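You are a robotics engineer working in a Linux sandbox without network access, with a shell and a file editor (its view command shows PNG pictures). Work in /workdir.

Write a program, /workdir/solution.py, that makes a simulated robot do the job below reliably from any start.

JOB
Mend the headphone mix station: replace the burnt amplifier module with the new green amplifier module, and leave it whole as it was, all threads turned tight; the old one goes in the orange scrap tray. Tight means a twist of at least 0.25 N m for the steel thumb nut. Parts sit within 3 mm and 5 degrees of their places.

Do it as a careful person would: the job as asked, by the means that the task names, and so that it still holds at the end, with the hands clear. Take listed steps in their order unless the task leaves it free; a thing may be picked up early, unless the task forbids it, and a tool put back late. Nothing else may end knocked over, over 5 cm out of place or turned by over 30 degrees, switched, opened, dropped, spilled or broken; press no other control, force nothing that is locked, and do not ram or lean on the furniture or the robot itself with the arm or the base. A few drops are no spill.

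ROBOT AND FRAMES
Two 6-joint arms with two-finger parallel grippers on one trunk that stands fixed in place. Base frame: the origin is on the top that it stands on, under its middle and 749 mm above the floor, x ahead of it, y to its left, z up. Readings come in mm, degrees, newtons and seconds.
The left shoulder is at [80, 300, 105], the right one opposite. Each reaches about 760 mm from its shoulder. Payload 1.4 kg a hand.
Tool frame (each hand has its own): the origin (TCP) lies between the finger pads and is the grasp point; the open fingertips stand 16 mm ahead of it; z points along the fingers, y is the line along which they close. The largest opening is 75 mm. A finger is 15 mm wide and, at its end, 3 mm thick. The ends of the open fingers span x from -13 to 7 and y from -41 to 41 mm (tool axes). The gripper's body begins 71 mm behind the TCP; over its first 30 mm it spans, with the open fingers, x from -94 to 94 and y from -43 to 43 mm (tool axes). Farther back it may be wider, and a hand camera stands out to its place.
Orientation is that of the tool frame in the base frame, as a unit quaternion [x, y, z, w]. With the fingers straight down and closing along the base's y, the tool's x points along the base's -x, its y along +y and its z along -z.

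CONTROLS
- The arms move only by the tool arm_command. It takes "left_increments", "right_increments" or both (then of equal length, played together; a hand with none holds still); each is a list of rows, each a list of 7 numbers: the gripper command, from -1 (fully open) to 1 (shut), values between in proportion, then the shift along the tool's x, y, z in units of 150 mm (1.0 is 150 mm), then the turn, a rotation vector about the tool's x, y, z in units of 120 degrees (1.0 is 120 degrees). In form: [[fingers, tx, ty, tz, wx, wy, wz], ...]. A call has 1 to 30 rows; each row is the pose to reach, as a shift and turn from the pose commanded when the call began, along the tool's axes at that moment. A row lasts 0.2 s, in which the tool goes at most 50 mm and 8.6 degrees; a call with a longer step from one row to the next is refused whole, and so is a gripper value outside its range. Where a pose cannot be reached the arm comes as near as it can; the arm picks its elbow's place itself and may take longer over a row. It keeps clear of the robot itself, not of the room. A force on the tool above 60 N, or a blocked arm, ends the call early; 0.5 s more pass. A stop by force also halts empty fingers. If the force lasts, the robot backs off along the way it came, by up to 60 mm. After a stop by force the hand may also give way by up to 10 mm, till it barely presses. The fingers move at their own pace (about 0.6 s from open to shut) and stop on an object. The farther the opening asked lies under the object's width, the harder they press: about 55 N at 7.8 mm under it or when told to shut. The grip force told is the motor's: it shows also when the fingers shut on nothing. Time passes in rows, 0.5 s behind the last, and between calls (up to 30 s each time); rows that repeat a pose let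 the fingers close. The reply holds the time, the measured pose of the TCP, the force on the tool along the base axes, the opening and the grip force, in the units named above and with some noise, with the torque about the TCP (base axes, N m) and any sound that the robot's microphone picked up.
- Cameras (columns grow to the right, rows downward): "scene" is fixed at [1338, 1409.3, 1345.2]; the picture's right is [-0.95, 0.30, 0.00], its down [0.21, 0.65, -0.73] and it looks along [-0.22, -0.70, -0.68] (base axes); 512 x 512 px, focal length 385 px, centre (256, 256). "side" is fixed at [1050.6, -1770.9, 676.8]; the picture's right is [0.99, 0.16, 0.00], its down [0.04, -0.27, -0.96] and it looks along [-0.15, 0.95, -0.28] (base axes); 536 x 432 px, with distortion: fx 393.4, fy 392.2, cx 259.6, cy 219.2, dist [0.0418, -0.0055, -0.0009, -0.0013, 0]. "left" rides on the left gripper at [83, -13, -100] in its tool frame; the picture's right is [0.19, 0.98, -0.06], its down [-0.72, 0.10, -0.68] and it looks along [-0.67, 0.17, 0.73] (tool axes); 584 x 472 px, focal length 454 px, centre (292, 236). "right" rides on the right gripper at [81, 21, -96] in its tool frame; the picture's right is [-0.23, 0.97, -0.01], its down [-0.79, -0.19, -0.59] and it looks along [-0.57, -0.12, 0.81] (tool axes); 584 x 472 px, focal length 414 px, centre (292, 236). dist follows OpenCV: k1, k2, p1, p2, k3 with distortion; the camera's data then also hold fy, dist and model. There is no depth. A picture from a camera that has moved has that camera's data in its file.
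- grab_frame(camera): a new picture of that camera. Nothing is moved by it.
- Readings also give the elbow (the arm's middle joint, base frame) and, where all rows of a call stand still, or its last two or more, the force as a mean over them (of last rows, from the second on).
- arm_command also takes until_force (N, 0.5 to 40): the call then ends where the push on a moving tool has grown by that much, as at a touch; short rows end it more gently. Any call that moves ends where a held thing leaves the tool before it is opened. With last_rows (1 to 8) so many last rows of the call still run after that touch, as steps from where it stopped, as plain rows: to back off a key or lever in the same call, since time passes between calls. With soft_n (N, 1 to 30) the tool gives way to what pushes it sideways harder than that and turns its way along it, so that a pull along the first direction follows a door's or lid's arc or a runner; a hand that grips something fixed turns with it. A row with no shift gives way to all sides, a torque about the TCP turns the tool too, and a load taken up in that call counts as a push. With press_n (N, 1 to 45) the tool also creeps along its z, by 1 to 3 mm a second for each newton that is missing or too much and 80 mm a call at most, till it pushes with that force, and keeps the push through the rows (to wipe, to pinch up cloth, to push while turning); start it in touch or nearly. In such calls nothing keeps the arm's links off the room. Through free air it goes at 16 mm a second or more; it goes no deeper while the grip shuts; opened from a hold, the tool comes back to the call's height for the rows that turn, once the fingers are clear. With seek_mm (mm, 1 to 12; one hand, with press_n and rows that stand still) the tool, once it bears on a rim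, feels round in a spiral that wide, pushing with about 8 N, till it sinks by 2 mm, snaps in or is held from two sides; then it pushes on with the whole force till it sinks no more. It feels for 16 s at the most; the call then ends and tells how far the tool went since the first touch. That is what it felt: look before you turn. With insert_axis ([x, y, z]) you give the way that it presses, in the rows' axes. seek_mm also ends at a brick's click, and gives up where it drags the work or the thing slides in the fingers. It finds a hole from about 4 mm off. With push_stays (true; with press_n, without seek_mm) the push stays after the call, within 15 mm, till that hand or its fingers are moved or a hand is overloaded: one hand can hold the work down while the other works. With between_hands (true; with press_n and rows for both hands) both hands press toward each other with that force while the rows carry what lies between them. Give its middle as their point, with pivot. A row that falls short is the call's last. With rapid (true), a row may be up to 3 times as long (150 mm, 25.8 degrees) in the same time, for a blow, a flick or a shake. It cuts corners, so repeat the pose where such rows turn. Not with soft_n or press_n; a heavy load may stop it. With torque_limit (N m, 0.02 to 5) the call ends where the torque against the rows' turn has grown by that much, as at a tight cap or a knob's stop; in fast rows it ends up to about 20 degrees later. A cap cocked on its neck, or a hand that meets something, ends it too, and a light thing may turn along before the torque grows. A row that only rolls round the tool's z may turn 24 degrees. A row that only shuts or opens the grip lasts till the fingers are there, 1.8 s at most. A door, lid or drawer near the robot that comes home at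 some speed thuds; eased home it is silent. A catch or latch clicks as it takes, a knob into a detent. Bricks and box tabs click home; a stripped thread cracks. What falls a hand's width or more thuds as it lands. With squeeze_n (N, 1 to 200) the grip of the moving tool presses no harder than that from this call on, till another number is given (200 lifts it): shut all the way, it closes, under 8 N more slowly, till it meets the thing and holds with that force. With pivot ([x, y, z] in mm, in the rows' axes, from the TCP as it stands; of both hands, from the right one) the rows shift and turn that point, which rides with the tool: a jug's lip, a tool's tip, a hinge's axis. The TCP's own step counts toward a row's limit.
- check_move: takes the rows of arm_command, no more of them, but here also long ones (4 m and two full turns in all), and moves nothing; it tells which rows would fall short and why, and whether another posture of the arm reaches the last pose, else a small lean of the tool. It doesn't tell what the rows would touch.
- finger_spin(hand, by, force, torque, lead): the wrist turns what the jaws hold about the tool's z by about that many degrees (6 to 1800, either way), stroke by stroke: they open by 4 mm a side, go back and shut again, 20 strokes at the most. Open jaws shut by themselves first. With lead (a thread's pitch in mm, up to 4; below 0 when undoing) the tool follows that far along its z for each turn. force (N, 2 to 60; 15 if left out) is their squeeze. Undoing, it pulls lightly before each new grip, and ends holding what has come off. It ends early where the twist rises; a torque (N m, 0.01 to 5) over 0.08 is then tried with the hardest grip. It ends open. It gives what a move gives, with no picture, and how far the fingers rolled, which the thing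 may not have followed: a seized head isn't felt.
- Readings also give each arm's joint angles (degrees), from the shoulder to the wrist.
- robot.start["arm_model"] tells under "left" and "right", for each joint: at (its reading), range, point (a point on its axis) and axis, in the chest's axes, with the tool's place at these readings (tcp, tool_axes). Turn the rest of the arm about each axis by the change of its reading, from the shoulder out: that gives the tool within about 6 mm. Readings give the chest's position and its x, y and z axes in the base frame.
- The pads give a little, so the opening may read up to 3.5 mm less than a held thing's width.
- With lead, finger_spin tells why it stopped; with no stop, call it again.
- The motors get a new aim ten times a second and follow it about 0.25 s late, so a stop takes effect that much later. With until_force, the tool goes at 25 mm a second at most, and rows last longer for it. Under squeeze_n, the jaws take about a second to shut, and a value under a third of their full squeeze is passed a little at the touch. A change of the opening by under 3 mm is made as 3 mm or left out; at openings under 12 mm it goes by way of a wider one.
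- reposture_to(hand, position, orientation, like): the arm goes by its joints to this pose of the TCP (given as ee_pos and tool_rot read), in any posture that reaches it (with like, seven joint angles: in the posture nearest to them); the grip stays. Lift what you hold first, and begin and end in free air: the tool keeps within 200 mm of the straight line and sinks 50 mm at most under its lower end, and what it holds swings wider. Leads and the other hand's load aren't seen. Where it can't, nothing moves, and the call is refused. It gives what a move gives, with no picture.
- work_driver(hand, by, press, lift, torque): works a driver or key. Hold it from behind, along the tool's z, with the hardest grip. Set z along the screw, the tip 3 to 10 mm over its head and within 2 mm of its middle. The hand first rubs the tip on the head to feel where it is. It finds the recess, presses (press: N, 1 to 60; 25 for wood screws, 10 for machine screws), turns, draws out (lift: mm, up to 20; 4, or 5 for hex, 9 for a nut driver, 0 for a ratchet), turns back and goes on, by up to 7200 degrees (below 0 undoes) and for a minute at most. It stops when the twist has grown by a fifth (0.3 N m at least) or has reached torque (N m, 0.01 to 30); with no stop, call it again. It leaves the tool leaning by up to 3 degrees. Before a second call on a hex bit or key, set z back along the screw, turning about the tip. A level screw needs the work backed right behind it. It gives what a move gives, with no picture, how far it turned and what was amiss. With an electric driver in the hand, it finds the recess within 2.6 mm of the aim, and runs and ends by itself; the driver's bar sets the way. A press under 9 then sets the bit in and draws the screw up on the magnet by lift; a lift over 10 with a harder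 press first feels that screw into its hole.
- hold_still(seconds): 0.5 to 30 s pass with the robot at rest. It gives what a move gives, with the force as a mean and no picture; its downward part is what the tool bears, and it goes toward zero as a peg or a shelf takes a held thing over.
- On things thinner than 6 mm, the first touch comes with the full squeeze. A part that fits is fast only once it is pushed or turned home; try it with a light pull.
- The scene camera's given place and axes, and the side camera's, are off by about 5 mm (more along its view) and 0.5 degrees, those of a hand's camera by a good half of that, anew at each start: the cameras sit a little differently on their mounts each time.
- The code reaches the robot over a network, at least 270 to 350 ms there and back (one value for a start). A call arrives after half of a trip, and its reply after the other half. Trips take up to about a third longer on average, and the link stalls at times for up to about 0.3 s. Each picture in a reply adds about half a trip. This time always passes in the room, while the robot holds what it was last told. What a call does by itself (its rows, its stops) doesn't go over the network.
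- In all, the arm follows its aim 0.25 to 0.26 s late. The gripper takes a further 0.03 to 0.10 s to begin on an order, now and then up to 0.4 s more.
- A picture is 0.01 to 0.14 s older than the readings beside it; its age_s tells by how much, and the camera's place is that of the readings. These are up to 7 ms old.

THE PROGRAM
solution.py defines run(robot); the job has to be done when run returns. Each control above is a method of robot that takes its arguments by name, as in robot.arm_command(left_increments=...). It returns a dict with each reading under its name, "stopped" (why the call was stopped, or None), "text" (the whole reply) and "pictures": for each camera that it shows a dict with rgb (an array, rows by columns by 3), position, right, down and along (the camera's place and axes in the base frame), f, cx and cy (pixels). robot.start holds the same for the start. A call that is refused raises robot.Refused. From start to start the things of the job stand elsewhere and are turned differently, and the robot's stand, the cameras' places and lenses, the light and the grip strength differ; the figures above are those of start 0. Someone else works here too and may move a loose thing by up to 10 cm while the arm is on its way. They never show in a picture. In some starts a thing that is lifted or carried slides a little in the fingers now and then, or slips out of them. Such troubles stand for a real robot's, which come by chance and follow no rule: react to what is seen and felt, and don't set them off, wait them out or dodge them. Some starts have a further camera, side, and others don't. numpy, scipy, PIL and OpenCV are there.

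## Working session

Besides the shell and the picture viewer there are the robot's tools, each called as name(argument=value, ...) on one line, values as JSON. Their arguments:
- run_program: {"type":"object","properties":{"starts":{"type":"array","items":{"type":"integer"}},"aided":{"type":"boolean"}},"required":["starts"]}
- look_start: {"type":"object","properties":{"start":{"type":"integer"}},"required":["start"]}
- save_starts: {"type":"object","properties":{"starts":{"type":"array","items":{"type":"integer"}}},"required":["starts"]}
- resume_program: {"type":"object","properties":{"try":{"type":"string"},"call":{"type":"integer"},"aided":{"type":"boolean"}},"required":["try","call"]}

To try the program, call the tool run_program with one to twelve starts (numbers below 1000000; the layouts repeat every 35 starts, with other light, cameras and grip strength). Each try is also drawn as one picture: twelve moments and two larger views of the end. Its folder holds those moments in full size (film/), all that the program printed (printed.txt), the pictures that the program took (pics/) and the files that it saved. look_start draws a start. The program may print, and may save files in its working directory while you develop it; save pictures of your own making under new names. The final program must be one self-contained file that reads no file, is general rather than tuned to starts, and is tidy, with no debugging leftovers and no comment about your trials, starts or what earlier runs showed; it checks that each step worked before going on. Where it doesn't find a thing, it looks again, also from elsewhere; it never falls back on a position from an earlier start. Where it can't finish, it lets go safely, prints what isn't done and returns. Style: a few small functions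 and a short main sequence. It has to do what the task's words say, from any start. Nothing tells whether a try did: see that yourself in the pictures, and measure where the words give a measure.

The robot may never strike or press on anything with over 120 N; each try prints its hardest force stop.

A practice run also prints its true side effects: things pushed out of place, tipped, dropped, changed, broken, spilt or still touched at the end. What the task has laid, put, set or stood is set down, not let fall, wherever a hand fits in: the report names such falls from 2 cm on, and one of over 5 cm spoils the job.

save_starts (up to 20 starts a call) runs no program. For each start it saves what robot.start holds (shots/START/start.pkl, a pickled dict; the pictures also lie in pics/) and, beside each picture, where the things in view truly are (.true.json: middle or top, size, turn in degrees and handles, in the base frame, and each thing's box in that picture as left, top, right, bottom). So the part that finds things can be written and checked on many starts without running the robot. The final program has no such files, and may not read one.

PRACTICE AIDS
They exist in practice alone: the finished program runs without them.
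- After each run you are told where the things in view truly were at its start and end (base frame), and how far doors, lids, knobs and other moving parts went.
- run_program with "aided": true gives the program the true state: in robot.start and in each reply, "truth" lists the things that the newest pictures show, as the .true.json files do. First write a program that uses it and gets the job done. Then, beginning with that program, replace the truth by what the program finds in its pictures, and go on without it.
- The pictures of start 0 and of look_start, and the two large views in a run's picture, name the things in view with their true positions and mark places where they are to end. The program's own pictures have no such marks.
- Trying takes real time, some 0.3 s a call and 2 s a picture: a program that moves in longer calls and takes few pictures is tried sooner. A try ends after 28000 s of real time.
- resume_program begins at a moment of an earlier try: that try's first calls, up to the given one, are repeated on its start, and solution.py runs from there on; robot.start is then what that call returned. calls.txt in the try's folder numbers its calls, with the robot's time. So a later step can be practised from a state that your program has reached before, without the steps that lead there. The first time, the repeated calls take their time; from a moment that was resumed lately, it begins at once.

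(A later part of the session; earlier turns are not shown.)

```bash
cd /workdir && cat src/e_arm.py src/f_bench.py
```

```text
# ------------------------------------------------------------------ the arms


class Trouble(Exception):
    """A step did not work."""


class OutOfReach(Trouble):
    """The robot would not take a pose."""


def above(T, height):
    """A pose of the tool, moved upward within the plane of the fingers."""
    up = (0, 0, 1) - T[:3, 1] * T[2, 1]
    return shift(*height * up / norm(up)) @ T


class Arm:
    """One arm, driven by its joints so that their friction and softness can be allowed for."""

    def __init__(self, robot, side, calibration):
        self.robot, self.side, self.calibration = robot, side, calibration
        self.other = self.q = self.table_hue = None
        self.part = self.grasp = None  # what it holds, and the tool's pose in that part's frame
        self.note(robot.start)
        self.command, self.opening, self.stuck = self.q, 75.0, False
        self.adrift = False  # whether the robot's own command is known only roughly, as after a stop
        self.given_mount = inv(forward(side, self.q)) @ camera_pose(robot.start["pictures"][side])
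        self.mount = self.given_mount
        # Each joint trails its command by an offset plus a friction band in the direction of travel.
        self.lag = np.c_[np.zeros(6), [.2, .65, .45, .55, .45, .3]]
        self.lag_spread = np.tile(np.diag([.5, .2]) ** 2, (6, 1, 1))

    def note(self, reply):
        """Takes in the readings; the tool's position refines the rounded joint angles."""
        self.angles, mirror = list(reply[self.side + "_joint angles"]), -np.sign(SHOULDER[self.side][1])
        q = (np.delete(self.angles, 2) - (0, 0, 0, 0, 90, 0)) * (mirror, 1, 1, 1, mirror, mirror)
        off = reply[self.side + "_ee_pos"] - forward(self.side, q)[:3, 3]
        self.note_posture(q + np.degrees(off @ np.linalg.pinv(1000 * jacobian(self.side, q))))
        self.width, self.force = reply[self.side + "_width"], np.array(reply[self.side + "_contact_force"])

    def note_posture(self, q):
        if self.q is not None and np.abs(q - self.q).max() > .1:
            self.calibration.moved(self.side, q - self.q)
        self.q = q

    @property
    def tool(self):
        return self.calibration.tool(self.side, self.q)

    @property
    def holds(self):
        return self.part is not None and self.width > max(self.part.width - 7, self.opening + 2)

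    def joints(self, T):
        return self.calibration.joints(self.side, T)

    def limits(self, margin):
        """The joints' lower and upper limits, which bind both their read and their true angles."""
        error = 1.4 * self.calibration.offsets(self.side)
        return LOWER - error.clip(max=0) + margin, UPPER - error.clip(min=0) - margin

    def slack(self, q, elbow=28):
        """Degrees left to a nearly stretched elbow or to a joint's limit."""
        lower, upper = self.limits((0, 0, elbow, 0, 0, 0))
        return np.nan_to_num(np.minimum(q - lower, upper - q).min(-1), nan=-99)

    def call(self, rows, command, opening, checked=False, **options):
        """Sends rows that end at this posture and opening; checked ones only if the robot would reach them all."""
        rows = {self.side + "_increments": rows}
        try:
            if checked and "fall short" in self.robot.check_move(**rows)["text"]:
                raise OutOfReach(f"the {self.side} arm would not reach")
            reply = self.robot.arm_command(**rows, **options)
        except self.robot.Refused as refusal:
            raise Trouble(f"a move of the {self.side} arm was refused: {refusal}") from refusal
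        self.command, self.opening, short, before = command, opening, "out of reach" in reply["text"], self.other.q
        self.note(reply)
        self.other.note(reply)
        if reply["stopped"] or short:  # the robot has set the command to the reading of that moment
            self.command, self.adrift = self.q, True
        if reply["stopped"]:
            self.other.command, self.other.adrift = before, True
        elif short:
            raise OutOfReach(f"the {self.side} arm cannot reach")
        return reply

    def anchor(self):
        """Tells the robot to stay where it is, by an absolute pose, so that its command is known again."""
        command = np.clip(self.q + self.sag(self.q), LOWER, UPPER)
        T = forward(self.side, command)
        with contextlib.suppress(self.robot.Refused):
            reply = self.robot.reposture_to(hand=self.side, position=T[:3, 3].tolist(), like=self.angles,
                                            orientation=Rotation.from_matrix(T[:3, :3]).as_quat().tolist())
            self.note(reply)
            self.command, self.adrift = command, bool(reply["stopped"])

    def send(self, postures, openings=None, **options):
        """Commands these postures in turn, with more rows wherever a step is too long for one."""
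        path, widths = [self.command], [self.opening]
        longest = np.array([45, 8.2]) * (3 if "rapid" in options else 1)
        for q, opening in zip(postures, itertools.repeat(self.opening) if openings is None else openings):
            step = log6(inv(forward(self.side, path[-1])) @ forward(self.side, q))
            rows = int((norm(step.reshape(2, 3)) / longest).max()) + 1
            path += list(np.linspace(path[-1], q, rows + 1)[1:])
            widths += [opening] * rows
        poses, reply = forward(self.side, np.array(path)), None
        for part in np.array_split(np.arange(1, len(path)), (len(path) + 28) // 30):
            steps = np.array([log6(inv(poses[part[0] - 1]) @ poses[k]) for k in part])
            for before, step in itertools.pairwise(steps):
                if norm(step[3:] - before[3:]) > 180:
                    step[3:] *= 1 - 360 / norm(step[3:])
            rows = np.c_[1 - np.array(widths)[part] / 37.5, steps[:, :3] / 150, steps[:, 3:] / 120].tolist()
            if (reply := self.call(rows, path[part[-1]], widths[part[-1]], **options))["stopped"]:
                break
        return reply

    def bend(self, newtons, q, point=None, recoil_upright=False):
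        """How far the joints give while a point of the tool, or the held part, pushes down (or pulls up).

        With recoil_upright the force leans a little, so that a sudden release sends the tool straight up.
        """
        J = jacobian(self.side, q, inv(self.grasp)[:3, 3] if point is None else point)
        force = (np.linalg.inv(np.swapaxes(J, -1, -2) / STIFFNESS @ J) if recoil_upright else np.eye(3))[..., 2:]
        return np.degrees(-newtons * (J @ force)[..., 0] / force[..., 2, :] / STIFFNESS)

    def sag(self, q):
        """How far the command has to lie off a posture in which the arm rests with what it holds."""
        return self.lag[:, 0] + (self.bend(-self.part.weight, q) if self.part else 0)

    def aims(self, path, lead=0):
        """The commands under which the joints follow a path, from its second posture on."""
        way = np.sign(np.diff(path, axis=0)) * (np.ptp(path, axis=0) > .04)
        return path[1:] + self.sag(path[1:]) + np.maximum(.9 * self.lag[:, 1], lead * way) * way

    def follow(self, waypoints, pace=35, free=True, lead=0):
        """Moves through joint waypoints at about pace mm a row, slowing at sharp corners and at the end."""
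        points = np.array([self.q, *waypoints])
        steps = np.array([log6(inv(a) @ b) * (1, 1, 1, 5, 5, 5) for a, b in itertools.pairwise(forward(self.side, points))])
        distance = np.cumsum(np.r_[0, np.maximum(norm(steps.reshape(-1, 2, 3)).max(1), 1e-6)])
        legs = np.diff(points, axis=0) / (norm(np.diff(points, axis=0))[:, None] + 1e-9)
        stops = np.r_[0, distance[1:-1][(legs[1:] * legs[:-1]).sum(1) < .85], distance[-1]]
        marks = [0]
        for a, b in itertools.pairwise(stops):
            t = np.linspace(0, 1, int(1.3 * (b - a) / pace) + 3)[1:]
            marks += list(a + (t + t * t * (3 - 2 * t)) / 2 * (b - a))
        path = np.array([np.interp(marks, distance, c) for c in points.T]).T
        reply = self.send(self.aims(path, lead), checked=distance[-1] > 20)
        if reply["stopped"]:
            raise Trouble(f"the {self.side} arm was stopped: {reply['stopped']}")
        self.stuck = np.abs(self.q - points[0]) < .13
        if free and not self.adrift:
            self.learn_lag(np.diff(points, axis=0), self.q - points[0])

    def learn_lag(self, legs, moved):
        """Learns from how far each joint has stopped behind its command."""
        behind = np.abs(self.command - self.q - self.sag(self.q)).max()
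        self.adrift = behind > 2.4
        if behind > 4:
            raise Trouble(f"the {self.side} arm is held up")
        self.lag_spread[:, 0, 0] += 2e-4 * np.abs(legs).sum(0).max() + 1e-3
        self.lag_spread[:, 1, 1] += 2e-4
        way = np.sign(np.where(self.stuck | (len(legs) > 1), legs[-1] * (np.abs(legs[-1]) > .04), moved))
        for k in np.flatnonzero(way):
            h, P = np.array([1, way[k]]), self.lag_spread[k]
            surprise = (self.command - self.q - self.sag(self.q))[k] - way[k] * self.lag[k, 1]
            if not self.stuck[k] or surprise * way[k] > 0:
                gain = P @ h / (h @ P @ h + .14 ** 2)
                self.lag[k] += gain * surprise
                self.lag_spread[k] = P - np.outer(gain, h @ P)
        self.lag = self.lag.clip((-1.8, .05), (1.8, 2))

    def straight(self, T, pace=12, free=True):
        """Moves the tool along a straight line."""
        start = self.tool
        step = log6(inv(start) @ T)
        shares = np.linspace(0, 1, int(max(norm(step[:3]) / 25, norm(step[3:]) / 8)) + 2)[1:]
        waypoints = self.joints(np.array([start @ exp6(share * step) for share in shares]))
        if self.slack(waypoints, elbow=17).min() < -1.5:
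            raise OutOfReach(f"the {self.side} arm cannot reach")
        self.follow(waypoints, pace, free)

    def arches(self, goal):
        """Ways to a posture that go up, across and down; the lowest first, and straight across before curved."""
        tools = self.calibration.tool(self.side, np.linspace(self.q, goal, 5))
        x, y, z = tools[:, :3, 3].T
        for top, straight in itertools.product(max(z[0], z[-1]) + np.arange(2, 75, 9), (1, 0, -.7)):
            moves = shift(*(straight * (np.linspace(c[0], c[-1], 5) - c) for c in (x, y)), top - z)
            yield [self.q, *self.joints(moves @ tools).clip(*self.limits(1.5)), goal]

    def miss(self, T):
        """How far the tool is from a pose; height and angles count less than level distance."""
        off = (self.tool - T)[:3, 3]
        return max(norm(off[:2]), .5 * abs(off[2]), .7 * norm(log6(inv(self.tool) @ T)[3:]))

    def nudge(self, off, tolerance):
        """Turns the joints that are off by more than matters, if any; one that has stuck is led further than before."""
        if not np.isfinite(off).all():
            raise OutOfReach(f"the {self.side} arm cannot reach")
        off = off * (np.abs(off) * np.maximum(np.radians(1000 * norm(jacobian(self.side, self.q))), 1) > tolerance)
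        if off.any():
            self.follow([self.q + off], lead=self.stuck * (self.command - self.q - self.sag(self.q)))
        return off.any()

    def settle(self, T, tolerance):
        for _ in range(5):
            if self.miss(T) > tolerance:
                self.nudge(self.joints(T) - self.q, .35 * tolerance)

    def dip(self, depth):
        """The turn of the shoulder alone that lowers the tool this far."""
        return np.eye(6)[1] * np.degrees(-depth / 1000 / jacobian(self.side, self.q)[1, 2])

    def trim(self, T, tolerance):
        """Corrects the wrist, if need be, so that a dip brings the held part to a pose."""
        held = self.tool @ inv(self.grasp)
        J = jacobian(self.side, self.q, inv(self.grasp)[:3, 3])[[1, 3, 4]]
        _, pitch, swing = np.degrees(np.linalg.solve(1000 * J.T, (T - held)[:3, 3]))
        return self.nudge(np.array([0, 0, 0, pitch, swing, yaw_of(inv(self.tool) @ T @ self.grasp)]), tolerance)

    def grip(self, *openings):
        """Moves the fingers to these openings in turn."""
        self.call([[1 - opening / 37.5] + [0] * 6 for opening in openings], self.command, openings[-1])

    def relax(self):
        """Takes the force out of the arm, where it is."""
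        self.send([self.q + self.lag[:, 0]])

    def rise(self, height, free=True):
        """Lifts the tool by this much, or by as much as is in reach."""
        for share in (1, .7, .4):
            with contextlib.suppress(OutOfReach):
                return self.straight(shift(z=share * height) @ self.tool, free=free)

    def push(self, newtons, q, *load, **options):
        """Eases into the push that bend describes, with the arm at the posture q."""
        bend = self.bend(newtons, q, *load, **options)
        goal = q + self.lag[:, 0] + bend + np.clip(bend, -self.lag[:, 1], self.lag[:, 1])
        rows = int(np.abs((goal - self.command) * STIFFNESS).max() / 130) + 1
        return self.send(np.linspace(self.command, goal, rows + 1)[1:])

    def view(self, picture):
        view = View(picture, self.tool @ self.mount)
        for hull in finger_hulls(self.width):
            view.cover(apply(self.tool, hull))
        return view

    def look(self):
        picture = self.robot.grab_frame(camera=self.side)["pictures"][self.side]
        read = camera_pose(picture) @ inv(self.given_mount)
        if norm((read - forward(self.side, self.q))[:3, 3]) > 1:
            self.note_posture(inverse(self.side, read))
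        return self.view(picture)

    def find_camera(self, views):
        """Finds the camera's true place on the hand from the outlines of the fingers; tells whether they show well."""
        model, sigma = finger_edges(self.width), [8, 8, 8, .05, .05, .05]
        views = [View(view.picture, self.given_mount) for view in views]
        guesses = shift(*np.outer(self.given_mount[:3, 2], range(-24, 25, 4)))
        rough = best_of(view.fit(model, view.slide(model, T, 45)[1], sigma, prior=SAME) for view in views for T in guesses)
        fine = sorted((view.fit(model, rough.T, sigma, (4, 3, 3), SAME) for view in views), key=lambda match: match.worth)
        self.mount = shift(*-np.median([match.T[:3, 3] for match in fine[-3:]], 0)) @ self.given_mount
        return fine[-1].share > .72


# Spheres (x, y, z, radius) that fill a finger, the hand and the links down to the shoulder.
FINGER = np.array([(x, y, z, r) for z, y, r, xs in (
    (12.5, 1, 3.3, (-4, 3.5)), (4, 2, 3.5, (-10, -3, 3.5)), (-5, 3, 4, (-16, -6, 3)), (-15, 4, 5, (-23, -10, 2)),
    (-28, 7, 8, (-31, -16, 0)), (-46, 11, 12, (-48, -27, -5)), (-60, 13, 14, (-76, -50, -28, -6))) for x in xs])
HAND = np.array([(x, y, -84, 17) for x in (-78, -45, -10) for y in (-28, 0, 28)]
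                + [(-44, 0, z, 31) for z in (-112, -140, -166)] + [(x, 0, -105, 17) for x in (-5, 22, 48)])
LINK_SPHERES = {3: np.array([(-67, 0, 84, 35), (-67, 0, 54, 35), (0, 0, 26, 45)]),
                2: np.array([(-53, 0, 245, 50), (-56, 0, 180, 38), (-56, 0, 125, 40), (-35, 0, 65, 58), (0, 0, 5, 60)]),
                1: np.array([(0, 0, 205, 46), (0, 0, 150, 46), (0, 0, 90, 46), (0, 0, 35, 48), (0, 0, -20, 56)])}


def spheres(arm, q, width=None, true=True):
    """Centres and radii of the spheres that fill the arm, for one posture or many.

    With a width the hand is empty and that far open; else it is as now, with what it holds.
    They lie where the arm truly is, or else where the robot's own collision guard takes it to be.
    """
    laden, width = width is None, arm.width if width is None else width
    F = frames(arm.side, q + true * arm.calibration.offsets(arm.side), arm.calibration.mounting(arm.side) if true else SAME)
    groups = [(F[6], (FINGER + (0, width / 2, 0, 0)) * (1, s, 1, 1)) for s in (-1, 1)]
    groups += [(F[6], np.vstack([HAND, [*(arm.mount[:3, 3] + (-3, 0, -8)), 26]]))]
    for low, high in arm.part.solids[:1] if arm.part and laden else ():
        points = grid(*[np.linspace(a, b, int((b - a) / 32) + 2) for a, b in zip(low, high)]).T
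        groups.append((F[6], np.c_[apply(inv(arm.grasp), points), np.full(len(points), 2)]))
    groups += [(F[k], balls) for k, balls in LINK_SPHERES.items()]
    centres = [balls[:, :3] @ np.swapaxes(T[..., :3, :3], -1, -2) + T[..., None, :3, 3] for T, balls in groups]
    return np.concatenate(centres, -2), np.concatenate([balls[:, 3] for _, balls in groups])


def sparse(centres, radii):
    """Enough of an arm's spheres to keep it off the other arm."""
    some = np.r_[0:2 * len(FINGER):3, 2 * len(FINGER):len(radii)]
    return centres[..., some, :], radii[some]


def gap_to_boxes(centres, radii, boxes):
    """Least distance from the spheres to boxes (pose of the middle, half sizes)."""
    gap = np.full(centres.shape[:-2], 999.)
    for T, half in boxes:
        outside = np.abs(apply(inv(T), centres)) - half
        gap = np.minimum(gap, (norm(np.maximum(outside, 0)) + np.minimum(outside.max(-1), 0) - radii).min(-1))
    return gap


def gap_to_spheres(centres, radii, others, other_radii):
    square = (centres ** 2).sum(-1)[..., None] + (others ** 2).sum(-1)[..., None, :] - 2 * centres @ np.swapaxes(others, -1, -2)
    return (np.sqrt(np.maximum(square, 0)) - radii[:, None] - other_radii).min((-1, -2))


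def gap_to_itself(centres, radii):
    """Least distance of the hand from its own upper arm."""
    return gap_to_spheres(centres[..., :-13, :], radii[:-13], centres[..., -5:, :], radii[-5:])


# ------------------------------------------------------------------ the bench

REST = {"left": np.array([15, -30, 110, 70, 0, 0.]), "right": np.array([-15, -30, 110, 70, 0, 0.])}
TRUNK = [((-50, -50, -30), (50, 50, 110)), ((-72, -16, 0), (12, 16, 800))]
CLUTTER = 75  # how high things may stand wherever the table is not known to be clear


def boxes_at(T, solids):
    return [(T @ shift(*np.add(low, high) / 2), np.subtract(high, low) / 2) for low, high in solids]


class Bench:
    """What is known of the table and the things on it, and the arms' ways among them."""

    def __init__(self, robot):
        self.calibration = Calibration()
        self.arms = left, right = [Arm(robot, side, self.calibration) for side in SHOULDER]
        left.other, right.other = right, left
        self.knobs = [Knob(name + " knob", colour, shift(x, y, 1)) for (name, colour), (x, y, _) in zip(KNOB_COLOURS.items(), SHAFTS)]
        self.nuts = [Nut(name + " thumb nut", (45, 45, 50), shift(*at)) for name, at in zip(("left", "right"), STUDS)]
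        self.old, self.new = Module("burnt module", (50, 35, 18), True), Module("new module", (30, 130, 55), False)
        self.case, self.plate, self.tray = Case(), Plate(), Tray("scrap tray", (205, 105, 40), seated=False)
        self.plate.fittings = self.knobs + self.nuts
        self.small = [self.old, self.new, *self.plate.fittings]
        self.parts = [self.case, self.plate, self.tray, *self.small]
        self.explored, self.workplace = False, None  # whether the station has been found, and where it stood then
        self.top, self.bare = np.zeros((2, *CHART.shape[:2]), bool)  # where the table is, and where it is bare
        self.reserved = np.zeros_like(self.bare)  # kept free for the faceplate
        self.admitted, self.leeway = np.zeros_like(self.bare), np.zeros(self.bare.shape)  # see admit
        self.rear, self.front = -15, 470  # beyond these lines there may be boards that lean outward
        self.caution = 0  # grows with each failure of a step, and so widens margins and varies choices
        self.random = np.random.default_rng(0)

    @property
    def station(self):
        return self.calibration.station

    @property
    def table(self):
        return self.station[2, 3] - PLATE_TOP if self.explored else -5

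    def hand_with(self, part):
        return next((arm for arm in self.arms if arm.part is part), None)

    def where(self, part):
        if part.seated:
            return self.station @ part.home @ shift(z=part.rise)
        arm = self.hand_with(part)
        return arm.tool @ inv(arm.grasp) if arm else part.T

    def lose(self, part):
        """Notes that a part has come loose somewhere below where it was."""
        part.T, part.seated, part.astray = self.where(part), False, True
        part.T[2, 3] = self.table
        if arm := self.hand_with(part):
            arm.part = None

    def footprint(self, part, T=None):
        cells = (apply(self.where(part) if T is None else T, part.corners) - CHART[0, 0])[:, :2] / CELL
        return cv2.fillConvexPoly(np.zeros(self.bare.shape, np.uint8), cv2.convexHull(np.int32(cells.round())), 1) > 0

    def admit(self, part, radius):
        """Lets the hands come down around a part that has been found; leeway is the distance from where they may not."""
        corners = apply(self.where(part), part.corners)
        self.rear, self.front = min(self.rear, corners[:, 0].min() - 100), max(self.front, corners[:, 0].max() + 40)
        self.admitted |= norm((CHART - corners.mean(0))[..., :2]) < radius
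        self.leeway = room_in(cv2.morphologyEx(np.uint8(self.admitted | self.bare), cv2.MORPH_CLOSE, np.ones((15, 15))))

    def standing(self):
        """The parts that lie or sit at a known place, in the open."""
        inside = [self.case, self.old, self.new] * self.plate.seated
        return [part for part in self.parts * self.explored
                if not self.hand_with(part) and (part not in inside if part.seated else part.T is not None)]

    def boxes(self, skip=None):
        boxes = boxes_at(SAME, TRUNK)
        for foot in level([self.rear, self.front], 0, CLUTTER, [180, 0]):
            boxes += boxes_at(foot @ turn(1, 35), [((0, -900, 0), (200, 900, 370))])
        boxes += boxes_at(self.station, [((-110, -65, -43), (110, 65, -3))] + Case.PINS) * (self.explored and self.plate.seated)
        return boxes + [box for part in self.standing() if part is not skip for box in boxes_at(self.where(part), part.solids)]

    def gap(self, arm, q, width=None, skip=None, floor=None, other=None):
        """The arm's clearance from the things, and from the other arm in this posture; for one posture or many."""
        centres, radii = spheres(arm, q, width)
        gaps = [gap_to_itself(centres, radii)]
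        centres, radii = centres[..., :-3, :], radii[:-3]
        below = np.minimum(np.hypot(on_chart(self.leeway, centres), np.maximum(centres[..., 2] - CLUTTER, 0)),
                           centres[..., 2] - (self.table if floor is None else floor))
        gaps += [gap_to_boxes(centres, radii, self.boxes(skip)), (below - radii).min(-1)]
        if other is not None:
            gaps += [gap_to_spheres(centres, radii, *spheres(arm.other, other)) - 4, self.guard(arm, q, width, other)]
        return np.nan_to_num(np.min(gaps, 0), nan=-99)

    def guard(self, arm, q, width, other):
        """The arm's clearance from the rest of the robot, as the robot's own guard sees it."""
        (centres, radii), others = (sparse(*spheres(*args, true=False)) for args in ((arm, q, width), (arm.other, other)))
        trunk = gap_to_boxes(centres, radii, boxes_at(SAME, TRUNK))
        return np.min([gap_to_itself(centres, radii) + 6, trunk, gap_to_spheres(centres, radii, *others)], 0) - self.caution

    def route(self, arm, goal, margin):
        """Waypoints of a clear way to a posture, or None: a low arch, or else what two random trees find as they grow together."""
        ends, gap = np.array([arm.q, goal]), functools.partial(self.gap, arm, other=arm.other.q)
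        end_gaps, least_slack = gap(ends), min(arm.slack(ends).min() - .1, 1)

        def advance(a, b):
            q = np.linspace(a, b, int(np.abs(b - a).max() / 1.5) + 2)
            wanted = np.minimum((end_gaps - 1.5 + .35 * np.abs(q[:, None] - ends).max(-1)).min(-1), margin)
            for k in range(0, len(q), 16):
                bad = (gap(q[k:k + 16]) < wanted[k:k + 16]) | (arm.slack(q[k:k + 16]) < least_slack)
                if bad.any():
                    return q[max(k + bad.argmax() - 3, 0)]
            return b

        def grow(tree, aim):
            branch = tree[norm((np.array([path[-1] for path in tree]) - aim) * (1, 1, 1, .6, .5, .3)).argmin()]
            tree.append(branch + [advance(branch[-1], aim)])
            return tree[-1]

        for path in arm.arches(goal) if arm.part else ():
            if np.isfinite(path).all() and all(np.array_equal(advance(a, b), b) for a, b in itertools.pairwise(path)):
                return path[1:]
        trees = [[[end]] for end in ends]
        for k in range(200):
            aim = trees[k % 2][-1 if k % 3 else self.random.integers(len(trees[k % 2]))][-1]
            if k:
                aims = aim + self.random.normal((0, -2, 0, 0, 0, 0), 4 + k % 5 * min(k, 4), (24, 6))
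                aim = aims[np.argmax(np.minimum(gap(aims), 90) - 99 * (arm.slack(aims) < 2))]
            first = grow(trees[k % 2], aim)
            second = grow(trees[1 - k % 2], first[-1])
            if np.array_equal(first[-1], second[-1]):
                path = (first + second[-2::-1])[::1 - k % 2 * 2]
                for _ in range(30 * (k > 0)):
                    i, pull = self.random.integers(1, len(path) - 1), self.random.choice([.3, .6, 1])
                    q = path[i] + pull * ((path[i - 1] + path[i + 1]) / 2 - path[i])
                    if all(np.array_equal(advance(path[j], q), q) for j in (i - 1, i + 1)):
                        path[i:i + 1] = [] if pull == 1 and len(path) > 3 else [q]
                return path[1:]

    def travel(self, arm, goal):
        for margin in (25, 35, 25, 14) * int(self.gap(arm, goal, other=arm.other.q) > -1):
            if arm.adrift:
                arm.anchor()
            with contextlib.suppress(OutOfReach):
                if waypoints := self.route(arm, goal, margin):
                    return arm.follow(waypoints)
            if self.guard(arm, arm.q, None, arm.other.q) < 20 or arm.slack(arm.command) < 0:
                self.back_away(arm)
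        raise OutOfReach(f"the {arm.side} arm finds no clear way")

    def back_away(self, arm):
        """Takes a short step that widens the arm's clearance."""
        steps = self.random.normal(0, 1.5, (200, 6))
        merit = sum(self.gap(arm, arm.q + share * steps, other=arm.other.q) for share in (.3, .6, 1))
        with contextlib.suppress(OutOfReach):
            arm.send([arm.q + arm.sag(arm.q) + steps[np.argmax(merit + 20 * np.minimum(arm.slack(arm.q + steps), 1))]])

    def rest(self, arm):
        if np.abs(arm.q - REST[arm.side]).max() > 5:
            self.travel(arm, REST[arm.side])

    def go(self, arm, T):
        """Brings the tool to a pose, with the other arm out of the way."""
        self.rest(arm.other)
        self.travel(arm, arm.joints(T))

    def ease(self, arm, part, T, grasp, lenience=0, rise=None):
        """How comfortably the arm grasps the part at T and rises from there, for many poses or grasps; -99 if not at all."""
        low, high = (arm.joints(shift(z=z) @ T @ grasp).reshape(-1, 6) for z in (0, rise or part.hover))
        room = np.minimum(arm.slack(low), arm.slack(high)) - 3 + lenience
        ok = np.flatnonzero(room > 0)
        floor = apply(T.reshape(-1, 4, 4)[0], part.corners)[:, 2].min()
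        gap, guard = np.full((2, len(low)), -99.)
        gap[ok] = np.minimum(*(self.gap(arm, q[ok], part.opening, part, floor) for q in (low, high))) + lenience
        guard[ok] = np.minimum(*(self.guard(arm, q[ok], part.opening, REST[arm.other.side]) for q in (low, high))) + lenience - 6
        return np.where((gap > 0) & (guard > 8), np.minimum(room, 12) + np.minimum(gap, 4) + np.minimum(guard, 30) / 3, -99)
```

```bash
cd /workdir && cat src/j_job.py src/a_geometry.py; cat devrun.py devlib.py dev_solution.py ed.py build.py; ls runs | tail -30
```

```text
# ------------------------------------------------------------------ the job

FAILURES = Trouble, ValueError  # the latter where a pose or a fit has no solution


def recover(bench):
    """Takes all force out of the arms, gets the hands clear and empty, and sees where the station stands."""
    for arm in sorted(bench.arms, key=lambda arm: arm.part is None):
        with contextlib.suppress(*FAILURES):
            arm.relax()
            if arm.part and arm.part.seated:
                let_go(bench, arm)
            elif arm.part and not arm.holds:
                bench.lose(arm.part)
            if not arm.part and arm.width > 3:
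                arm.grip(max(arm.opening, 45))
            if bench.gap(arm, arm.q) < 12:
                arm.rise(25)
    for arm in bench.arms:
        with contextlib.suppress(*FAILURES):
            if arm.part:
                park(bench, arm)
        if arm.part and not arm.holds:
            bench.lose(arm.part)
    with contextlib.suppress(*FAILURES):
        if bench.explored:
            find_station(bench)


def draw_back(bench):
    """If someone has shoved the station, drags it by its meter a little way towards where it stood."""
    plate, grasps, way = bench.plate, bench.plate.grasps(), log6(inv(bench.station) @ bench.workplace)
    far = max(norm(way[:2]) / 36, abs(way[5]) / 20)
    goal = bench.station @ exp6(way * (1, 1, 0, 0, 0, 1) / max(far, 1))
    eases = {arm: np.minimum(*(bench.ease(arm, plate, T, grasps, 2) for T in (bench.station, goal))) for arm in bench.arms}
    arm = max(eases, key=lambda arm: eases[arm].max())
    if far > .8 and plate.seated and not arm.part and eases[arm].max() > 0:
        take(bench, arm, plate, grasps[eases[arm].argmax()])
        bench.workplace = goal
        arm.straight(goal @ arm.grasp, 5, free=False)
        bench.calibration.restart_station(arm.tool @ inv(arm.grasp))
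        let_go(bench, arm)
        find_station(bench)


def attempt(bench, step, *arguments):
    """Does a step, and again from where things stand if it fails."""
    bench.caution = 0
    for tries_left in range(6, -1, -1):
        try:
            if tries_left < 5 and bench.workplace is not None:
                draw_back(bench)
            return step(bench, *arguments)
        except FAILURES as trouble:
            recover(bench)
            bench.caution += 4 if isinstance(trouble, OutOfReach) else 1
            if not tries_left:
                raise


def prepare(bench):
    survey(bench)
    bench.workplace = bench.station
    bench.reserved = room_in(~bench.footprint(bench.plate, plan_lift(bench)[2])) < 20


def steps(bench):
    yield "find the station, the tray and the new module", prepare
    for knob in bench.knobs:
        yield f"take off the {knob.name}", take_off, knob, pull_off
    for nut in bench.nuts:
        yield f"take off the {nut.name}", take_off, nut, unscrew
    yield "take off the faceplate", take_off, bench.plate, lift_plate
    yield "put the burnt module in the scrap tray", scrap, bench.old
    yield "plug in the new module", push_home, bench.new
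    yield "put the faceplate back", lay_plate, bench.plate
    for nut in bench.nuts:
        yield f"screw the {nut.name} tight", screw_on, nut
    for knob in bench.knobs:
        yield f"put the {knob.name} back", push_home, knob


def run(robot):
    bench = Bench(robot)
    to_do = list(steps(bench))
    try:
        while to_do:
            attempt(bench, *to_do[0][1:])
            to_do.pop(0)
        print("The station is mended.")
    except FAILURES as trouble:
        print(f"Stopped: {trouble}. Not done: {'; '.join(step[0] for step in to_do)}.")
    for arm in bench.arms * 2:
        with contextlib.suppress(*FAILURES):
            bench.rest(arm)
"""Replaces the amplifier module of the headphone mix station.

The hand cameras match edge models of the parts; the same sightings calibrate
both arms.  Units are mm, degrees and newtons, and poses are 4 x 4 matrices.
"""
import contextlib
import functools
import itertools

import cv2
import numpy as np
from scipy.spatial.transform import Rotation

# ------------------------------------------------------------------ poses


def pose(rotation=np.eye(3), position=(0, 0, 0)):
    T = np.eye(4)
    T[:3, :3], T[:3, 3] = rotation, position
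    return T


def shift(x=0.0, y=0.0, z=0.0):
    """Translation; takes arrays as well."""
    T = np.zeros(np.broadcast(x, y, z).shape + (4, 4)) + np.eye(4)
    T[..., 0, 3], T[..., 1, 3], T[..., 2, 3] = x, y, z
    return T


def turn(axis, degrees):
    """Rotation about x, y or z (0, 1, 2); takes an array of angles as well."""
    a = np.radians(degrees)
    i, j = (axis + 1) % 3, (axis + 2) % 3
    T = np.zeros(np.shape(a) + (4, 4)) + np.eye(4)
    T[..., i, i] = T[..., j, j] = np.cos(a)
    T[..., j, i], T[..., i, j] = np.sin(a), -np.sin(a)
    return T


def level(x, y, z, yaw):
    return shift(x, y, z) @ turn(2, yaw)


def yaw_of(T):
    return np.degrees(np.arctan2(T[1, 0] - T[0, 1], T[0, 0] + T[1, 1]))


def pitch_of(T):
    return -np.degrees(np.arcsin(T[2, 0]))


def tilt_of(T):
    return np.degrees(np.arccos(np.clip(T[..., 2, 2], -1, 1)))


def wrap(degrees, period=360):
    return (degrees + period / 2) % period - period / 2


def inv(T):
    return pose(T[:3, :3].T, -T[:3, :3].T @ T[:3, 3])


def apply(T, points):
    return np.asarray(points, float) @ T[:3, :3].T + T[:3, 3]


def exp6(x):
    """Pose from a shift and a rotation vector."""
    return pose(cv2.Rodrigues(np.radians(np.asarray(x[3:], float)))[0], x[:3])


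def log6(T):
    return np.r_[T[:3, 3], np.degrees(Rotation.from_matrix(T[:3, :3]).as_rotvec())]


def norm(v):
    return np.linalg.norm(v, axis=-1)


def grid(*axes):
    return np.array(list(itertools.product(*axes)), float).T


SAME, DOWN = np.eye(4), turn(1, 180)

# ------------------------------------------------------------------ the arms' geometry

SHOULDER = {"left": np.array([60., 300, 105]), "right": np.array([60., -300, 105])}
LINKS = [(0, 0, 0), (20, 0, 0), (0, 0, 264), (-60, 0, 245), (0, 0, 74), (0, 0, 0)]
AXES = [2, 1, 1, 1, 0, 2]
WRIST_TO_TOOL = shift(44, 0, 166.27)
LOWER = np.array([-148, -88, 2, -88, -88, -118.])
UPPER = np.array([148, 118, 175, 88, 88, 118.])
STIFFNESS = np.array([80, 80, 80, 10, 10, 10.])  # N m per radian
TIP, PAD = 15.8, (0, 0, 11)  # the fingertips and the middle of a grip, ahead of the TCP


def frames(side, q, mounting=SAME):
    """The six link frames and the tool's frame, for one posture or many."""
    T, out = shift(*SHOULDER[side]) @ mounting, []
    for k, (link, axis) in enumerate(zip(LINKS, AXES)):
        T = T @ shift(*link) @ turn(axis, q[..., k])
        out.append(T)
    return out + [T @ WRIST_TO_TOOL]


def forward(side, q, mounting=SAME):
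    return frames(side, q, mounting)[-1]


def inverse(side, T, mounting=SAME):
    """Joint angles for one tool pose or many; NaN where it is out of reach."""
    T = inv(shift(*SHOULDER[side]) @ mounting) @ T
    x, y, z = np.moveaxis((T @ inv(WRIST_TO_TOOL))[..., :3, 3], -1, 0)
    swing = np.degrees(np.arctan2(y, x))
    R = turn(2, -swing) @ T
    pitch = np.arctan2(R[..., 0, 2], R[..., 2, 2]) % (2 * np.pi)
    r, z = np.hypot(x, y) - 20 - 74 * np.sin(pitch), z - 74 * np.cos(pitch)
    upper, fore = 264, np.hypot(60, 245)
    with np.errstate(invalid="ignore"):
        bend = np.arccos((r * r + z * z - upper ** 2 - fore ** 2) / (2 * upper * fore))
    lift = np.arctan2(r, z) - np.arctan2(fore * np.sin(bend), upper + fore * np.cos(bend))
    elbow = bend + np.arctan2(60, 245)
    return np.degrees(np.stack([np.radians(swing), lift, elbow, pitch - lift - elbow,
                                -np.arcsin(R[..., 1, 2].clip(-1, 1)), np.arctan2(R[..., 1, 0], R[..., 1, 1])], -1))


def jacobian(side, q, point=(0, 0, 0)):
    """Metres that a point of the tool moves per radian of each joint, for one posture or many."""
    *links, tool = frames(side, q)
    at = (tool @ np.r_[point, 1])[..., :3]
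    return np.stack([np.cross(T[..., :3, axis], at - T[..., :3, 3]) for T, axis in zip(links, AXES)], -2) / 1000


"runs the job's steps with logging and a checkpoint before each"
from devlib import *
import tracer
def go(robot,ck=None,first=0,last=99,tries=True,only=None):
    b=bload(ck,robot) if ck else Bench(Rec(robot))
    if ck:
        for a in b.arms:a.note(robot.start);a.robot.start=dict(robot.start,pictures=b.pics)
    else:b.pics={k:robot.start['pictures'][k] for k in SHOULDER}
    tracer.install(b)
    for k,(text,step,*args) in enumerate(sol.steps(b)):
        if first<=k<=last and (only is None or k in only):
            log(f'== {k} {text}');bsave(f'ck{k:02d}.pkl',b)
            try:sol.attempt(b,step,*args) if tries else step(b,*args)
            except Trouble as e:print('FAILED',k,text,e);bsave('ckfail.pkl',b);return b
    bsave("ckend.pkl",b)
    if last==99 and only is None and first<99:
        for a in b.arms:b.rest(a)
    return b
import sys;sys.path.insert(0,'/workdir')
import sol
from sol import *
import pickle,os,time,functools
from dev import loadrec
np.set_printoptions(suppress=True,precision=2,linewidth=220)
LOG=None
def log(*a):
    global LOG
    if LOG is None: LOG=open('log.txt','w')
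    print(*a,file=LOG,flush=True)
class Rec:
    def __init__(s,robot,count=0):
        s.count=count;s._r=robot;s.start=robot.start;s.Refused=robot.Refused;s.t=0
    def __getattr__(s,n):
        f=getattr(s._r,n)
        def g(**k):
            r=f(**k);s.count+=1;s.t=r.get('t',s.t)
            odd=[l for l in r['text'].split('\n') if not l.startswith(('left_','right_','chest','t:','stops so','stopped in','every row is')) and 'joints allow' not in l] if n!='grab_frame' else []
            if n!='grab_frame' and r['stopped']:odd.append(r['stopped'])
            if odd:log('   !',s.count,[l[:260] for l in odd])
            return r
        return g
class NoRobot: count=0
def bsave(fn,b):
    r=b.arms[0].robot
    for a in b.arms:a.robot=None
    b.count=r.count;pickle.dump(b,open(fn,'wb'))
    for a in b.arms:a.robot=r
def bload(fn,robot=None):
    b=pickle.load(open(fn,'rb'));robot=Rec(robot,b.count) if robot else NoRobot()
    for a in b.arms:a.robot=robot
    return b
def P(T): return '(%.1f %.1f %.1f y%.1f t%.1f)'%(*T[:3,3],yaw_of(T),tilt_of(T)) if T is not None else '-'
def getviews(fn):
    out=[]
    for tag,side,pic,cam,tool,w in pickle.load(open(fn,'rb')):
        v=View(pic,cam);v.tag,v.side,v.tool,v.width=tag,side,tool,w
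        for h in finger_hulls(w):v.cover(apply(tool,h))
        out.append(v)
    return out
def getview(run,n):
    "a view that a traced run took at call n"
    d=pickle.load(open(f'{run}/view_{n:04d}.pkl','rb'));d['pic']['rgb']=cv2.imdecode(d['pic']['rgb'],1)
    v=View(d['pic'],d['cam']);v.__dict__.update(d)
    for h in finger_hulls(v.width):v.cover(apply(v.tool,h))
    return v
def rect(v,T,z,xr,yr,s=4,gridstep=10):
    X,Y=np.meshgrid(np.arange(xr[0],xr[1],1/s),np.arange(yr[1],yr[0],-1/s))
    uv=v.project(apply(T,np.stack([X,Y,0*X+z],-1)));im=cv2.remap(v.rgb[...,::-1].copy(),*uv.astype(np.float32).transpose(2,0,1),cv2.INTER_CUBIC)
    if gridstep:
        for x in range(-200,200,gridstep):
            for y in range(-200,200,gridstep):
                cv2.circle(im,(int((x-xr[0])*s),int((yr[1]-y)*s)),2 if x%50==0 and y%50==0 else 1,(0,0,255) if x and y else (255,255,0),-1)
    return im
def draw(v,model,T,s=2,im=None,col=(255,0,255)):
    if im is None: im=cv2.resize(v.rgb[...,::-1],None,fx=s,fy=s,interpolation=cv2.INTER_CUBIC)
    e,uv,n=v.outline(model,inv(v.camera)@T)
    for p in uv[v.shows(uv)]:cv2.circle(im,tuple(int(x) for x in ((p+.5)*s-.5)*16),16,col,-1,cv2.LINE_AA,4)
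    return im
def tri(obs):
    A=np.zeros((3,3));B=np.zeros(3);R=[]
    for v,T,uv in obs:
        C=inv(T)@v.camera;d=C[:3,:3]@np.r_[(np.array(uv)-v.centre)/v.f,1];d/=norm(d);P=np.eye(3)-np.outer(d,d);A+=P;B+=P@C[:3,3];R.append((P,C[:3,3]))
    x=np.linalg.solve(A,B);return x,np.round([norm(P@(x-c)) for P,c in R],1)
def bundle(views,Ts,make,p0,psig,sig=(2,2,2,.5,.5,.5),reaches=(8,5,4,3,3,3)):
    "joint fit of the dimensions p and one pose per view"
    p=np.array(p0,float);n=len(p);T0=list(Ts);Ts=list(Ts);N=n+6*len(views)
    for reach in reaches:
        A=np.zeros((N,N));g=np.zeros(N);A[:n,:n]=np.diag(1/np.square(psig));g[:n]=(np.array(p0)-p)/np.square(psig);sh=[]
        for i,(v,T) in enumerate(zip(views,Ts)):
            C=inv(v.camera)@T;e,uv,nr=v.outline(make(p),C);s=v.shows(uv);e,uv,nr=e[s],uv[s],nr[s]
            off,st=v.edge_offsets(uv,nr,e[:,9:],reach);J=np.zeros((len(e),N))
            for k in range(n):
                e2=make(p+.01*np.eye(n)[k])(inv(C)[:3,3]);d=norm(e[:,None,:6]-e2[:,:6]);j=d.argmin(1)
                J[:,k]=((v.pixel(apply(C,e2[j,:3]))-uv)*nr).sum(1)/.01*(d.min(1)<.1)
            for k in range(6):J[:,n+6*i+k]=((v.pixel(apply(C@exp6(.01*np.eye(6)[k]),e[:,:3]))-uv)*nr).sum(1)/.01
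            w=np.clip((st-.03)/.12,0,1)*np.clip(1-(off/(reach*(1 if reach>3 else .6)))**2,0,1)**2
            A+=J.T@(J*w[:,None]);g+=J.T@(w*off);k=np.arange(6)+n+6*i;A[k,k]+=1/np.square(sig);g[k]-=log6(inv(T0[i])@T)/np.square(sig)
            sh.append(((abs(off)<1)&(st>.05)).mean())
        d=np.linalg.solve(A,g);p+=d[:n];Ts=[T@exp6(d[n+6*i:n+6*i+6]) for i,T in enumerate(Ts)]
    print('p',p,'\nsd',np.sqrt(np.diag(np.linalg.inv(A)))[:n],'\nshare',np.round(sh,2));return p,Ts
import sys;sys.path.insert(0,'/workdir')
from devrun import *
def run(robot):go(robot)
"small editing helpers"
def sub(f,old,new,n=1):
    f='/workdir/src/'+[x for x in __import__('os').listdir('/workdir/src') if x.startswith(f)][0]
    s=open(f).read();assert old in s,old[:60];assert n!=1 or s.count(old)==1,('many',old[:60]);open(f,'w').write(s.replace(old,new))
def between(f,a,b,new):
    f='/workdir/src/'+[x for x in __import__('os').listdir('/workdir/src') if x.startswith(f)][0]
    s=open(f).read();i=s.index(a);j=s.index(b,i+1) if b else len(s);open(f,'w').write(s[:i]+new+s[j:])
import glob
open('/workdir/sol.py','w').write(''.join(open(f).read() for f in sorted(glob.glob('/workdir/src/*.py'))).rstrip()+'\n')
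057_start312
057_start314
057_start334
058_start334
060_start334
060_start340
060_start350
060_start351
060_start352
060_start353
060_start354
060_start355
061_start54
062_start54
063_start356
063_start357
063_start358
063_start359
063_start360
063_start361
063_start362
063_start363
064_start364
064_start365
064_start366
064_start367
064_start368
064_start369
064_start370
064_start371
```

```bash
cd /workdir && ls runs/064_start364 | head; cat runs/064_start364/printed.txt; wc -l runs/064_start364/calls.txt; tail -150 runs/064_start364/calls.txt | cut -c1-200; grep -n "class Knob" -A45 src/c_parts.py; grep -n "^class Part" -A45 src/c_parts.py
```

```text
calls.txt
film
film.png
pics
printed.txt
solution.py
Stopped: the left arm finds no clear way. Not done: put the blue knob back; put the white knob back.
1305 runs/064_start364/calls.txt
1156 2084.6 s arm_command
1157 2084.9 s grab_frame
1158 2087.5 s arm_command
1159 2089.2 s arm_command
1160 2091.1 s arm_command
1161 2092.1 s arm_command
1162 2093.6 s arm_command
1163 2093.9 s check_move
1164 2096.0 s arm_command
1165 2096.4 s grab_frame
1166 2098.0 s arm_command
1167 2098.6 s check_move
1168 2102.4 s arm_command
1169 2102.8 s grab_frame
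1170 2105.4 s arm_command
1171 2105.8 s check_move
1172 2107.4 s arm_command
1173 2107.8 s grab_frame
1174 2110.2 s arm_command
1175 2112.1 s arm_command
1176 2112.4 s grab_frame
1177 2113.0 s check_move
1178 2115.1 s arm_command
1179 2115.4 s grab_frame
1180 2116.1 s check_move
1181 2121.2 s arm_command
1182 2121.5 s grab_frame
1183 2123.5 s arm_command
1184 2124.8 s arm_command
1185 2126.1 s arm_command
1186 2126.4 s grab_frame
1187 2128.0 s arm_command
1188 2128.4 s grab_frame
1189 2130.0 s arm_command
1190 2130.3 s grab_frame
1191 2131.9 s arm_command
1192 2132.3 s grab_frame
1193 2134.5 s arm_command
1194 2136.3 s arm_command
1195 2138.2 s arm_command
1196 2140.7 s arm_command
1197 2143.1 s arm_command
1198 2144.2 s arm_command
1199 2145.6 s arm_command
1200 2146.0 s check_move
1201 2148.1 s arm_command
1202 2149.5 s arm_command
1203 2150.2 s check_move
1204 2155.9 s arm_command
1205 2156.2 s grab_frame
1206 2157.8 s arm_command
1207 2158.1 s check_move
1208 2160.0 s arm_command
1209 2162.8 s arm_command
1210 2165.7 s arm_command
1211 2166.1 s check_move
1212 2167.9 s arm_command
1213 2168.3 s grab_frame
1214 2169.9 s arm_command
1215 2170.3 s check_move
1216 2174.7 s arm_command
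1217 2175.6 s check_move
1218 2181.4 s arm_command
1219 2181.8 s grab_frame
1220 2183.8 s arm_command
1221 2184.2 s check_move
1222 2185.8 s arm_command
1223 2186.2 s grab_frame
1224 2188.1 s arm_command
1225 2190.2 s arm_command
1226 2190.5 s grab_frame
1227 2191.1 s check_move
1228 2193.1 s arm_command
1229 2193.5 s grab_frame
1230 2194.1 s check_move
1231 2198.7 s arm_command
1232 2199.1 s grab_frame
1233 2201.1 s arm_command
1234 2202.4 s arm_command
1235 2203.7 s arm_command
1236 2204.1 s grab_frame
1237 2205.7 s arm_command
1238 2206.1 s grab_frame
1239 2207.7 s arm_command
1240 2208.0 s grab_frame
1241 2209.6 s arm_command
1242 2209.9 s grab_frame
1243 2211.6 s arm_command
1244 2211.9 s grab_frame
1245 2213.5 s arm_command
1246 2213.9 s grab_frame
1247 2215.5 s arm_command
1248 2215.8 s grab_frame
1249 2217.4 s arm_command
1250 2217.8 s grab_frame
1251 2219.4 s arm_command
1252 2219.7 s grab_frame
1253 2221.9 s arm_command
1254 2223.8 s arm_command
1255 2225.7 s arm_command
1256 2228.3 s arm_command
1257 2230.8 s arm_command
1258 2231.8 s arm_command
1259 2233.3 s arm_command
1260 2233.7 s check_move
1261 2235.7 s arm_command
1262 2237.0 s arm_command
1263 2238.1 s arm_command
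1264 2239.2 s arm_command
1265 2239.8 s check_move
1266 2243.5 s arm_command
1267 2243.9 s grab_frame
1268 2245.3 s arm_command
1269 2246.3 s arm_command
1270 2247.4 s arm_command
1271 2248.1 s check_move
1272 2250.6 s arm_command
1273 2250.9 s grab_frame
1274 2252.3 s arm_command
1275 2253.4 s arm_command
1276 2254.4 s arm_command
1277 2255.2 s check_move
1278 2259.4 s arm_command
1279 2259.8 s grab_frame
1280 2261.2 s arm_command
1281 2262.2 s arm_command
1282 2263.3 s arm_command
1283 2264.0 s check_move
1284 2266.3 s arm_command
1285 2266.6 s grab_frame
1286 2268.0 s arm_command
1287 2269.1 s arm_command
1288 2270.1 s arm_command
1289 2270.8 s check_move
1290 2273.3 s arm_command
1291 2273.7 s grab_frame
1292 2275.1 s arm_command
1293 2276.2 s arm_command
1294 2277.3 s arm_command
1295 2278.0 s check_move
1296 2280.1 s arm_command
1297 2280.4 s grab_frame
1298 2281.8 s arm_command
1299 2282.8 s arm_command
1300 2283.9 s arm_command
1301 2284.7 s check_move
1302 2286.7 s arm_command
1303 2287.1 s grab_frame
1304 2287.8 s check_move
1305 2292.8 s arm_command
78:class Knob(Part):
79-    solids, patch = [((-10.5, -10.5, 0), (10.5, 10.5, 22))], ((0, 0, 11), 12)
80-    lies, spins = [SAME, turn(0, 93), turn(0, 180)], range(0, 360, 15)
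81-    pinch, width, entry, rises = (0, 0, 10.5), 20.6, 14.4, {0: 0, 35: 3.5, 46: 9.5, 60: 5, 150: -3}
82-    PROFILE = [(12.35, 0), (12.35, 2), (10.4, 3.5), (10.4, 21.1), (9.5, 22)]
83-    CREASES = np.vstack([circle((0, 0, z), radius, side * contrast(WHITE, GREY), 32)  # beside the chamfers, which catch the light
84-                         for radius, z, side in ((12.35, 2.5, 1), (10.4, 4, -1), (10.4, 21.1, 1))])
85-
86-    @property
87-    def pointer(self):
88-        """The width and contrast of the line on the knob."""
89-        width, paint = (2.2, BLACK) if self.colour[1] > 150 else (2.6, WHITE)
90-        return width, contrast(paint, self.colour)
91-
92-    def marks(self, eye):
93-        return stripe((0, 1, 22.5), (0, 9.5, 22.5), *self.pointer, 16)
94-
95-    def edges(self, eye):
96-        (width, paint), hue = self.pointer, contrast(self.colour, GREY) * (.6, 1, 1)
97-        edges = [turned(eye, self.PROFILE, ANY if self.colour == WHITE else hue / norm(hue))]
98-        if self.colour == WHITE and norm(eye) < 190:
99-            edges.append(self.CREASES[self.CREASES[:, 3:6] @ eye > 11 + norm(eye[:2]) / 2])
100-        if eye[2] > 35:
101-            edges += [stripe((0, .5, 22.5), (0, 10, 22.5), width, paint, 6), line((-.6, 0, 22.5), (.6, 0, 22.5), (0, -1, 0), paint, 2)]
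102-        if eye[1] > 10 + abs(eye[0]) / 2:
103-            edges += [line((s * width / 2, 10.65, 6), (s * width / 2, 10.65, 20), (s, 0, 0), paint, 7) for s in (-1, 1)]
104-        return unhidden(np.vstack(edges), eye, [(0, 0, 10.3, 0, 21), (0, 0, 12, 0, 2)])
105-
106-
107-class Nut(Part):
108-    solids, patch = [((-12, -12, 0), (12, 12, 15))], ((0, 0, 10), 13)
109-    lies = [SAME, turn(0, 48), turn(0, 90), turn(0, 180)]
110-    pinch, width, entry, lean, hover = (0, 0, 9.5), 24.5, 6, 18, 24
111-    PROFILE = [(7.4, 0), (7.4, 5), (11.95, 5), (12.8, 5.9), (12.8, 13.9), (11.95, 14.9)]
112-
113-    def edges(self, eye):
114-        edges = [turned(eye, self.PROFILE), circle((0, 0, 14.9 * (eye[2] > 7)), 3.2, contrast(BLACK, GREY), 10),
115-                 facing(circle((0, 0, 14.9), 11.95, n=32) if eye[2] > 7 else circle((0, 0, 0), 7.4), eye)]
116-        return unhidden(np.vstack(edges), eye, [(0, 0, 12.3, 5.5, 14.4), (0, 0, 7.2, .3, 6)])
117-
118-
119-class Module(Part):
120-    solids, patch = [((-15, -15, 6), (15, 15, 24)), ((-10, -3, 0), (10, 3, 6))], ((0, 0, 15), 17)
121-    lies = [SAME, turn(0, 21), turn(0, 40), turn(0, 90), turn(0, 180)]
122-    spins = yaws = (0, 90, 180, 270)
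123-    pinch, width, entry, slant, play = (0, 0, 16.5), 30, 5, 10, .45
37:class Part:
38-    """A thing with an edge model, whose frame lies in the middle of its underside.
39-
40-    solids: its boxes.  patch: middle and radius of a patch of its colour.  lies: the tilts at which it can rest.
41-    spins: turns that change only its markings.  pinch, width, yaws, pitches: where and how it is grasped.
42-    rises: how much higher on it the fingers grasp at a pitch, so that a leaning hand stays clear of the table.
43-    entry: how high over its seat it first touches.  slant: how far from a resting tilt it may be seen.
44-    lean: how far the hand may lean while it mounts the part.  hover: how far the hand rises to be clear.
45-    play: how far off its seat it may be and still go in.
46-    """
47-
48-    lies, spins, slant, weight, lean, hover, play = [SAME], [0], 1, 0, 36, 38, .8
49-    yaws, pitches = range(0, 360, 15), (0, *np.outer((12, 25, 42, 46, 60, 75, 90, 110, 135, 150), (-1, 1)).flat)
50-    rises = {0: 0, 45: 4.5, 135: -1.5, 150: -3}
51-
52-    def __init__(self, name, colour, home=SAME, seated=True):
53-        self.name, self.colour, self.home, self.seated = name, colour, home, seated
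54-        self.T, self.astray = None, not seated  # where it lies loose, and whether that needs a fresh look
55-        self.rise, self.clicked = 0, False  # how high over its seat it is mounted, and whether it was heard to snap in
56-
57-    @property
58-    def opening(self):
59-        return self.width + 15
60-
61-    @property
62-    def corners(self):
63-        return np.vstack([grid(*zip(*solid)).T for solid in self.solids])
64-
65-    def marks(self, eye):
66-        """The edges that tell best how the part is turned."""
67-        return self.edges(eye)
68-
69-    def grasp(self, yaw, pitch):
70-        """The tool's pose in the part's frame; takes arrays as well."""
71-        rise = np.interp(np.abs(pitch), *zip(*self.rises.items()))
72-        return shift(*self.pinch) @ level(0, 0, rise, yaw) @ turn(1, pitch) @ shift(*PAD) @ DOWN
73-
74-    def grasps(self):
75-        return self.grasp(*grid(self.yaws, self.pitches))
76-
77-
78-class Knob(Part):
79-    solids, patch = [((-10.5, -10.5, 0), (10.5, 10.5, 22))], ((0, 0, 11), 12)
80-    lies, spins = [SAME, turn(0, 93), turn(0, 180)], range(0, 360, 15)
81-    pinch, width, entry, rises = (0, 0, 10.5), 20.6, 14.4, {0: 0, 35: 3.5, 46: 9.5, 60: 5, 150: -3}
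82-    PROFILE = [(12.35, 0), (12.35, 2), (10.4, 3.5), (10.4, 21.1), (9.5, 22)]
```

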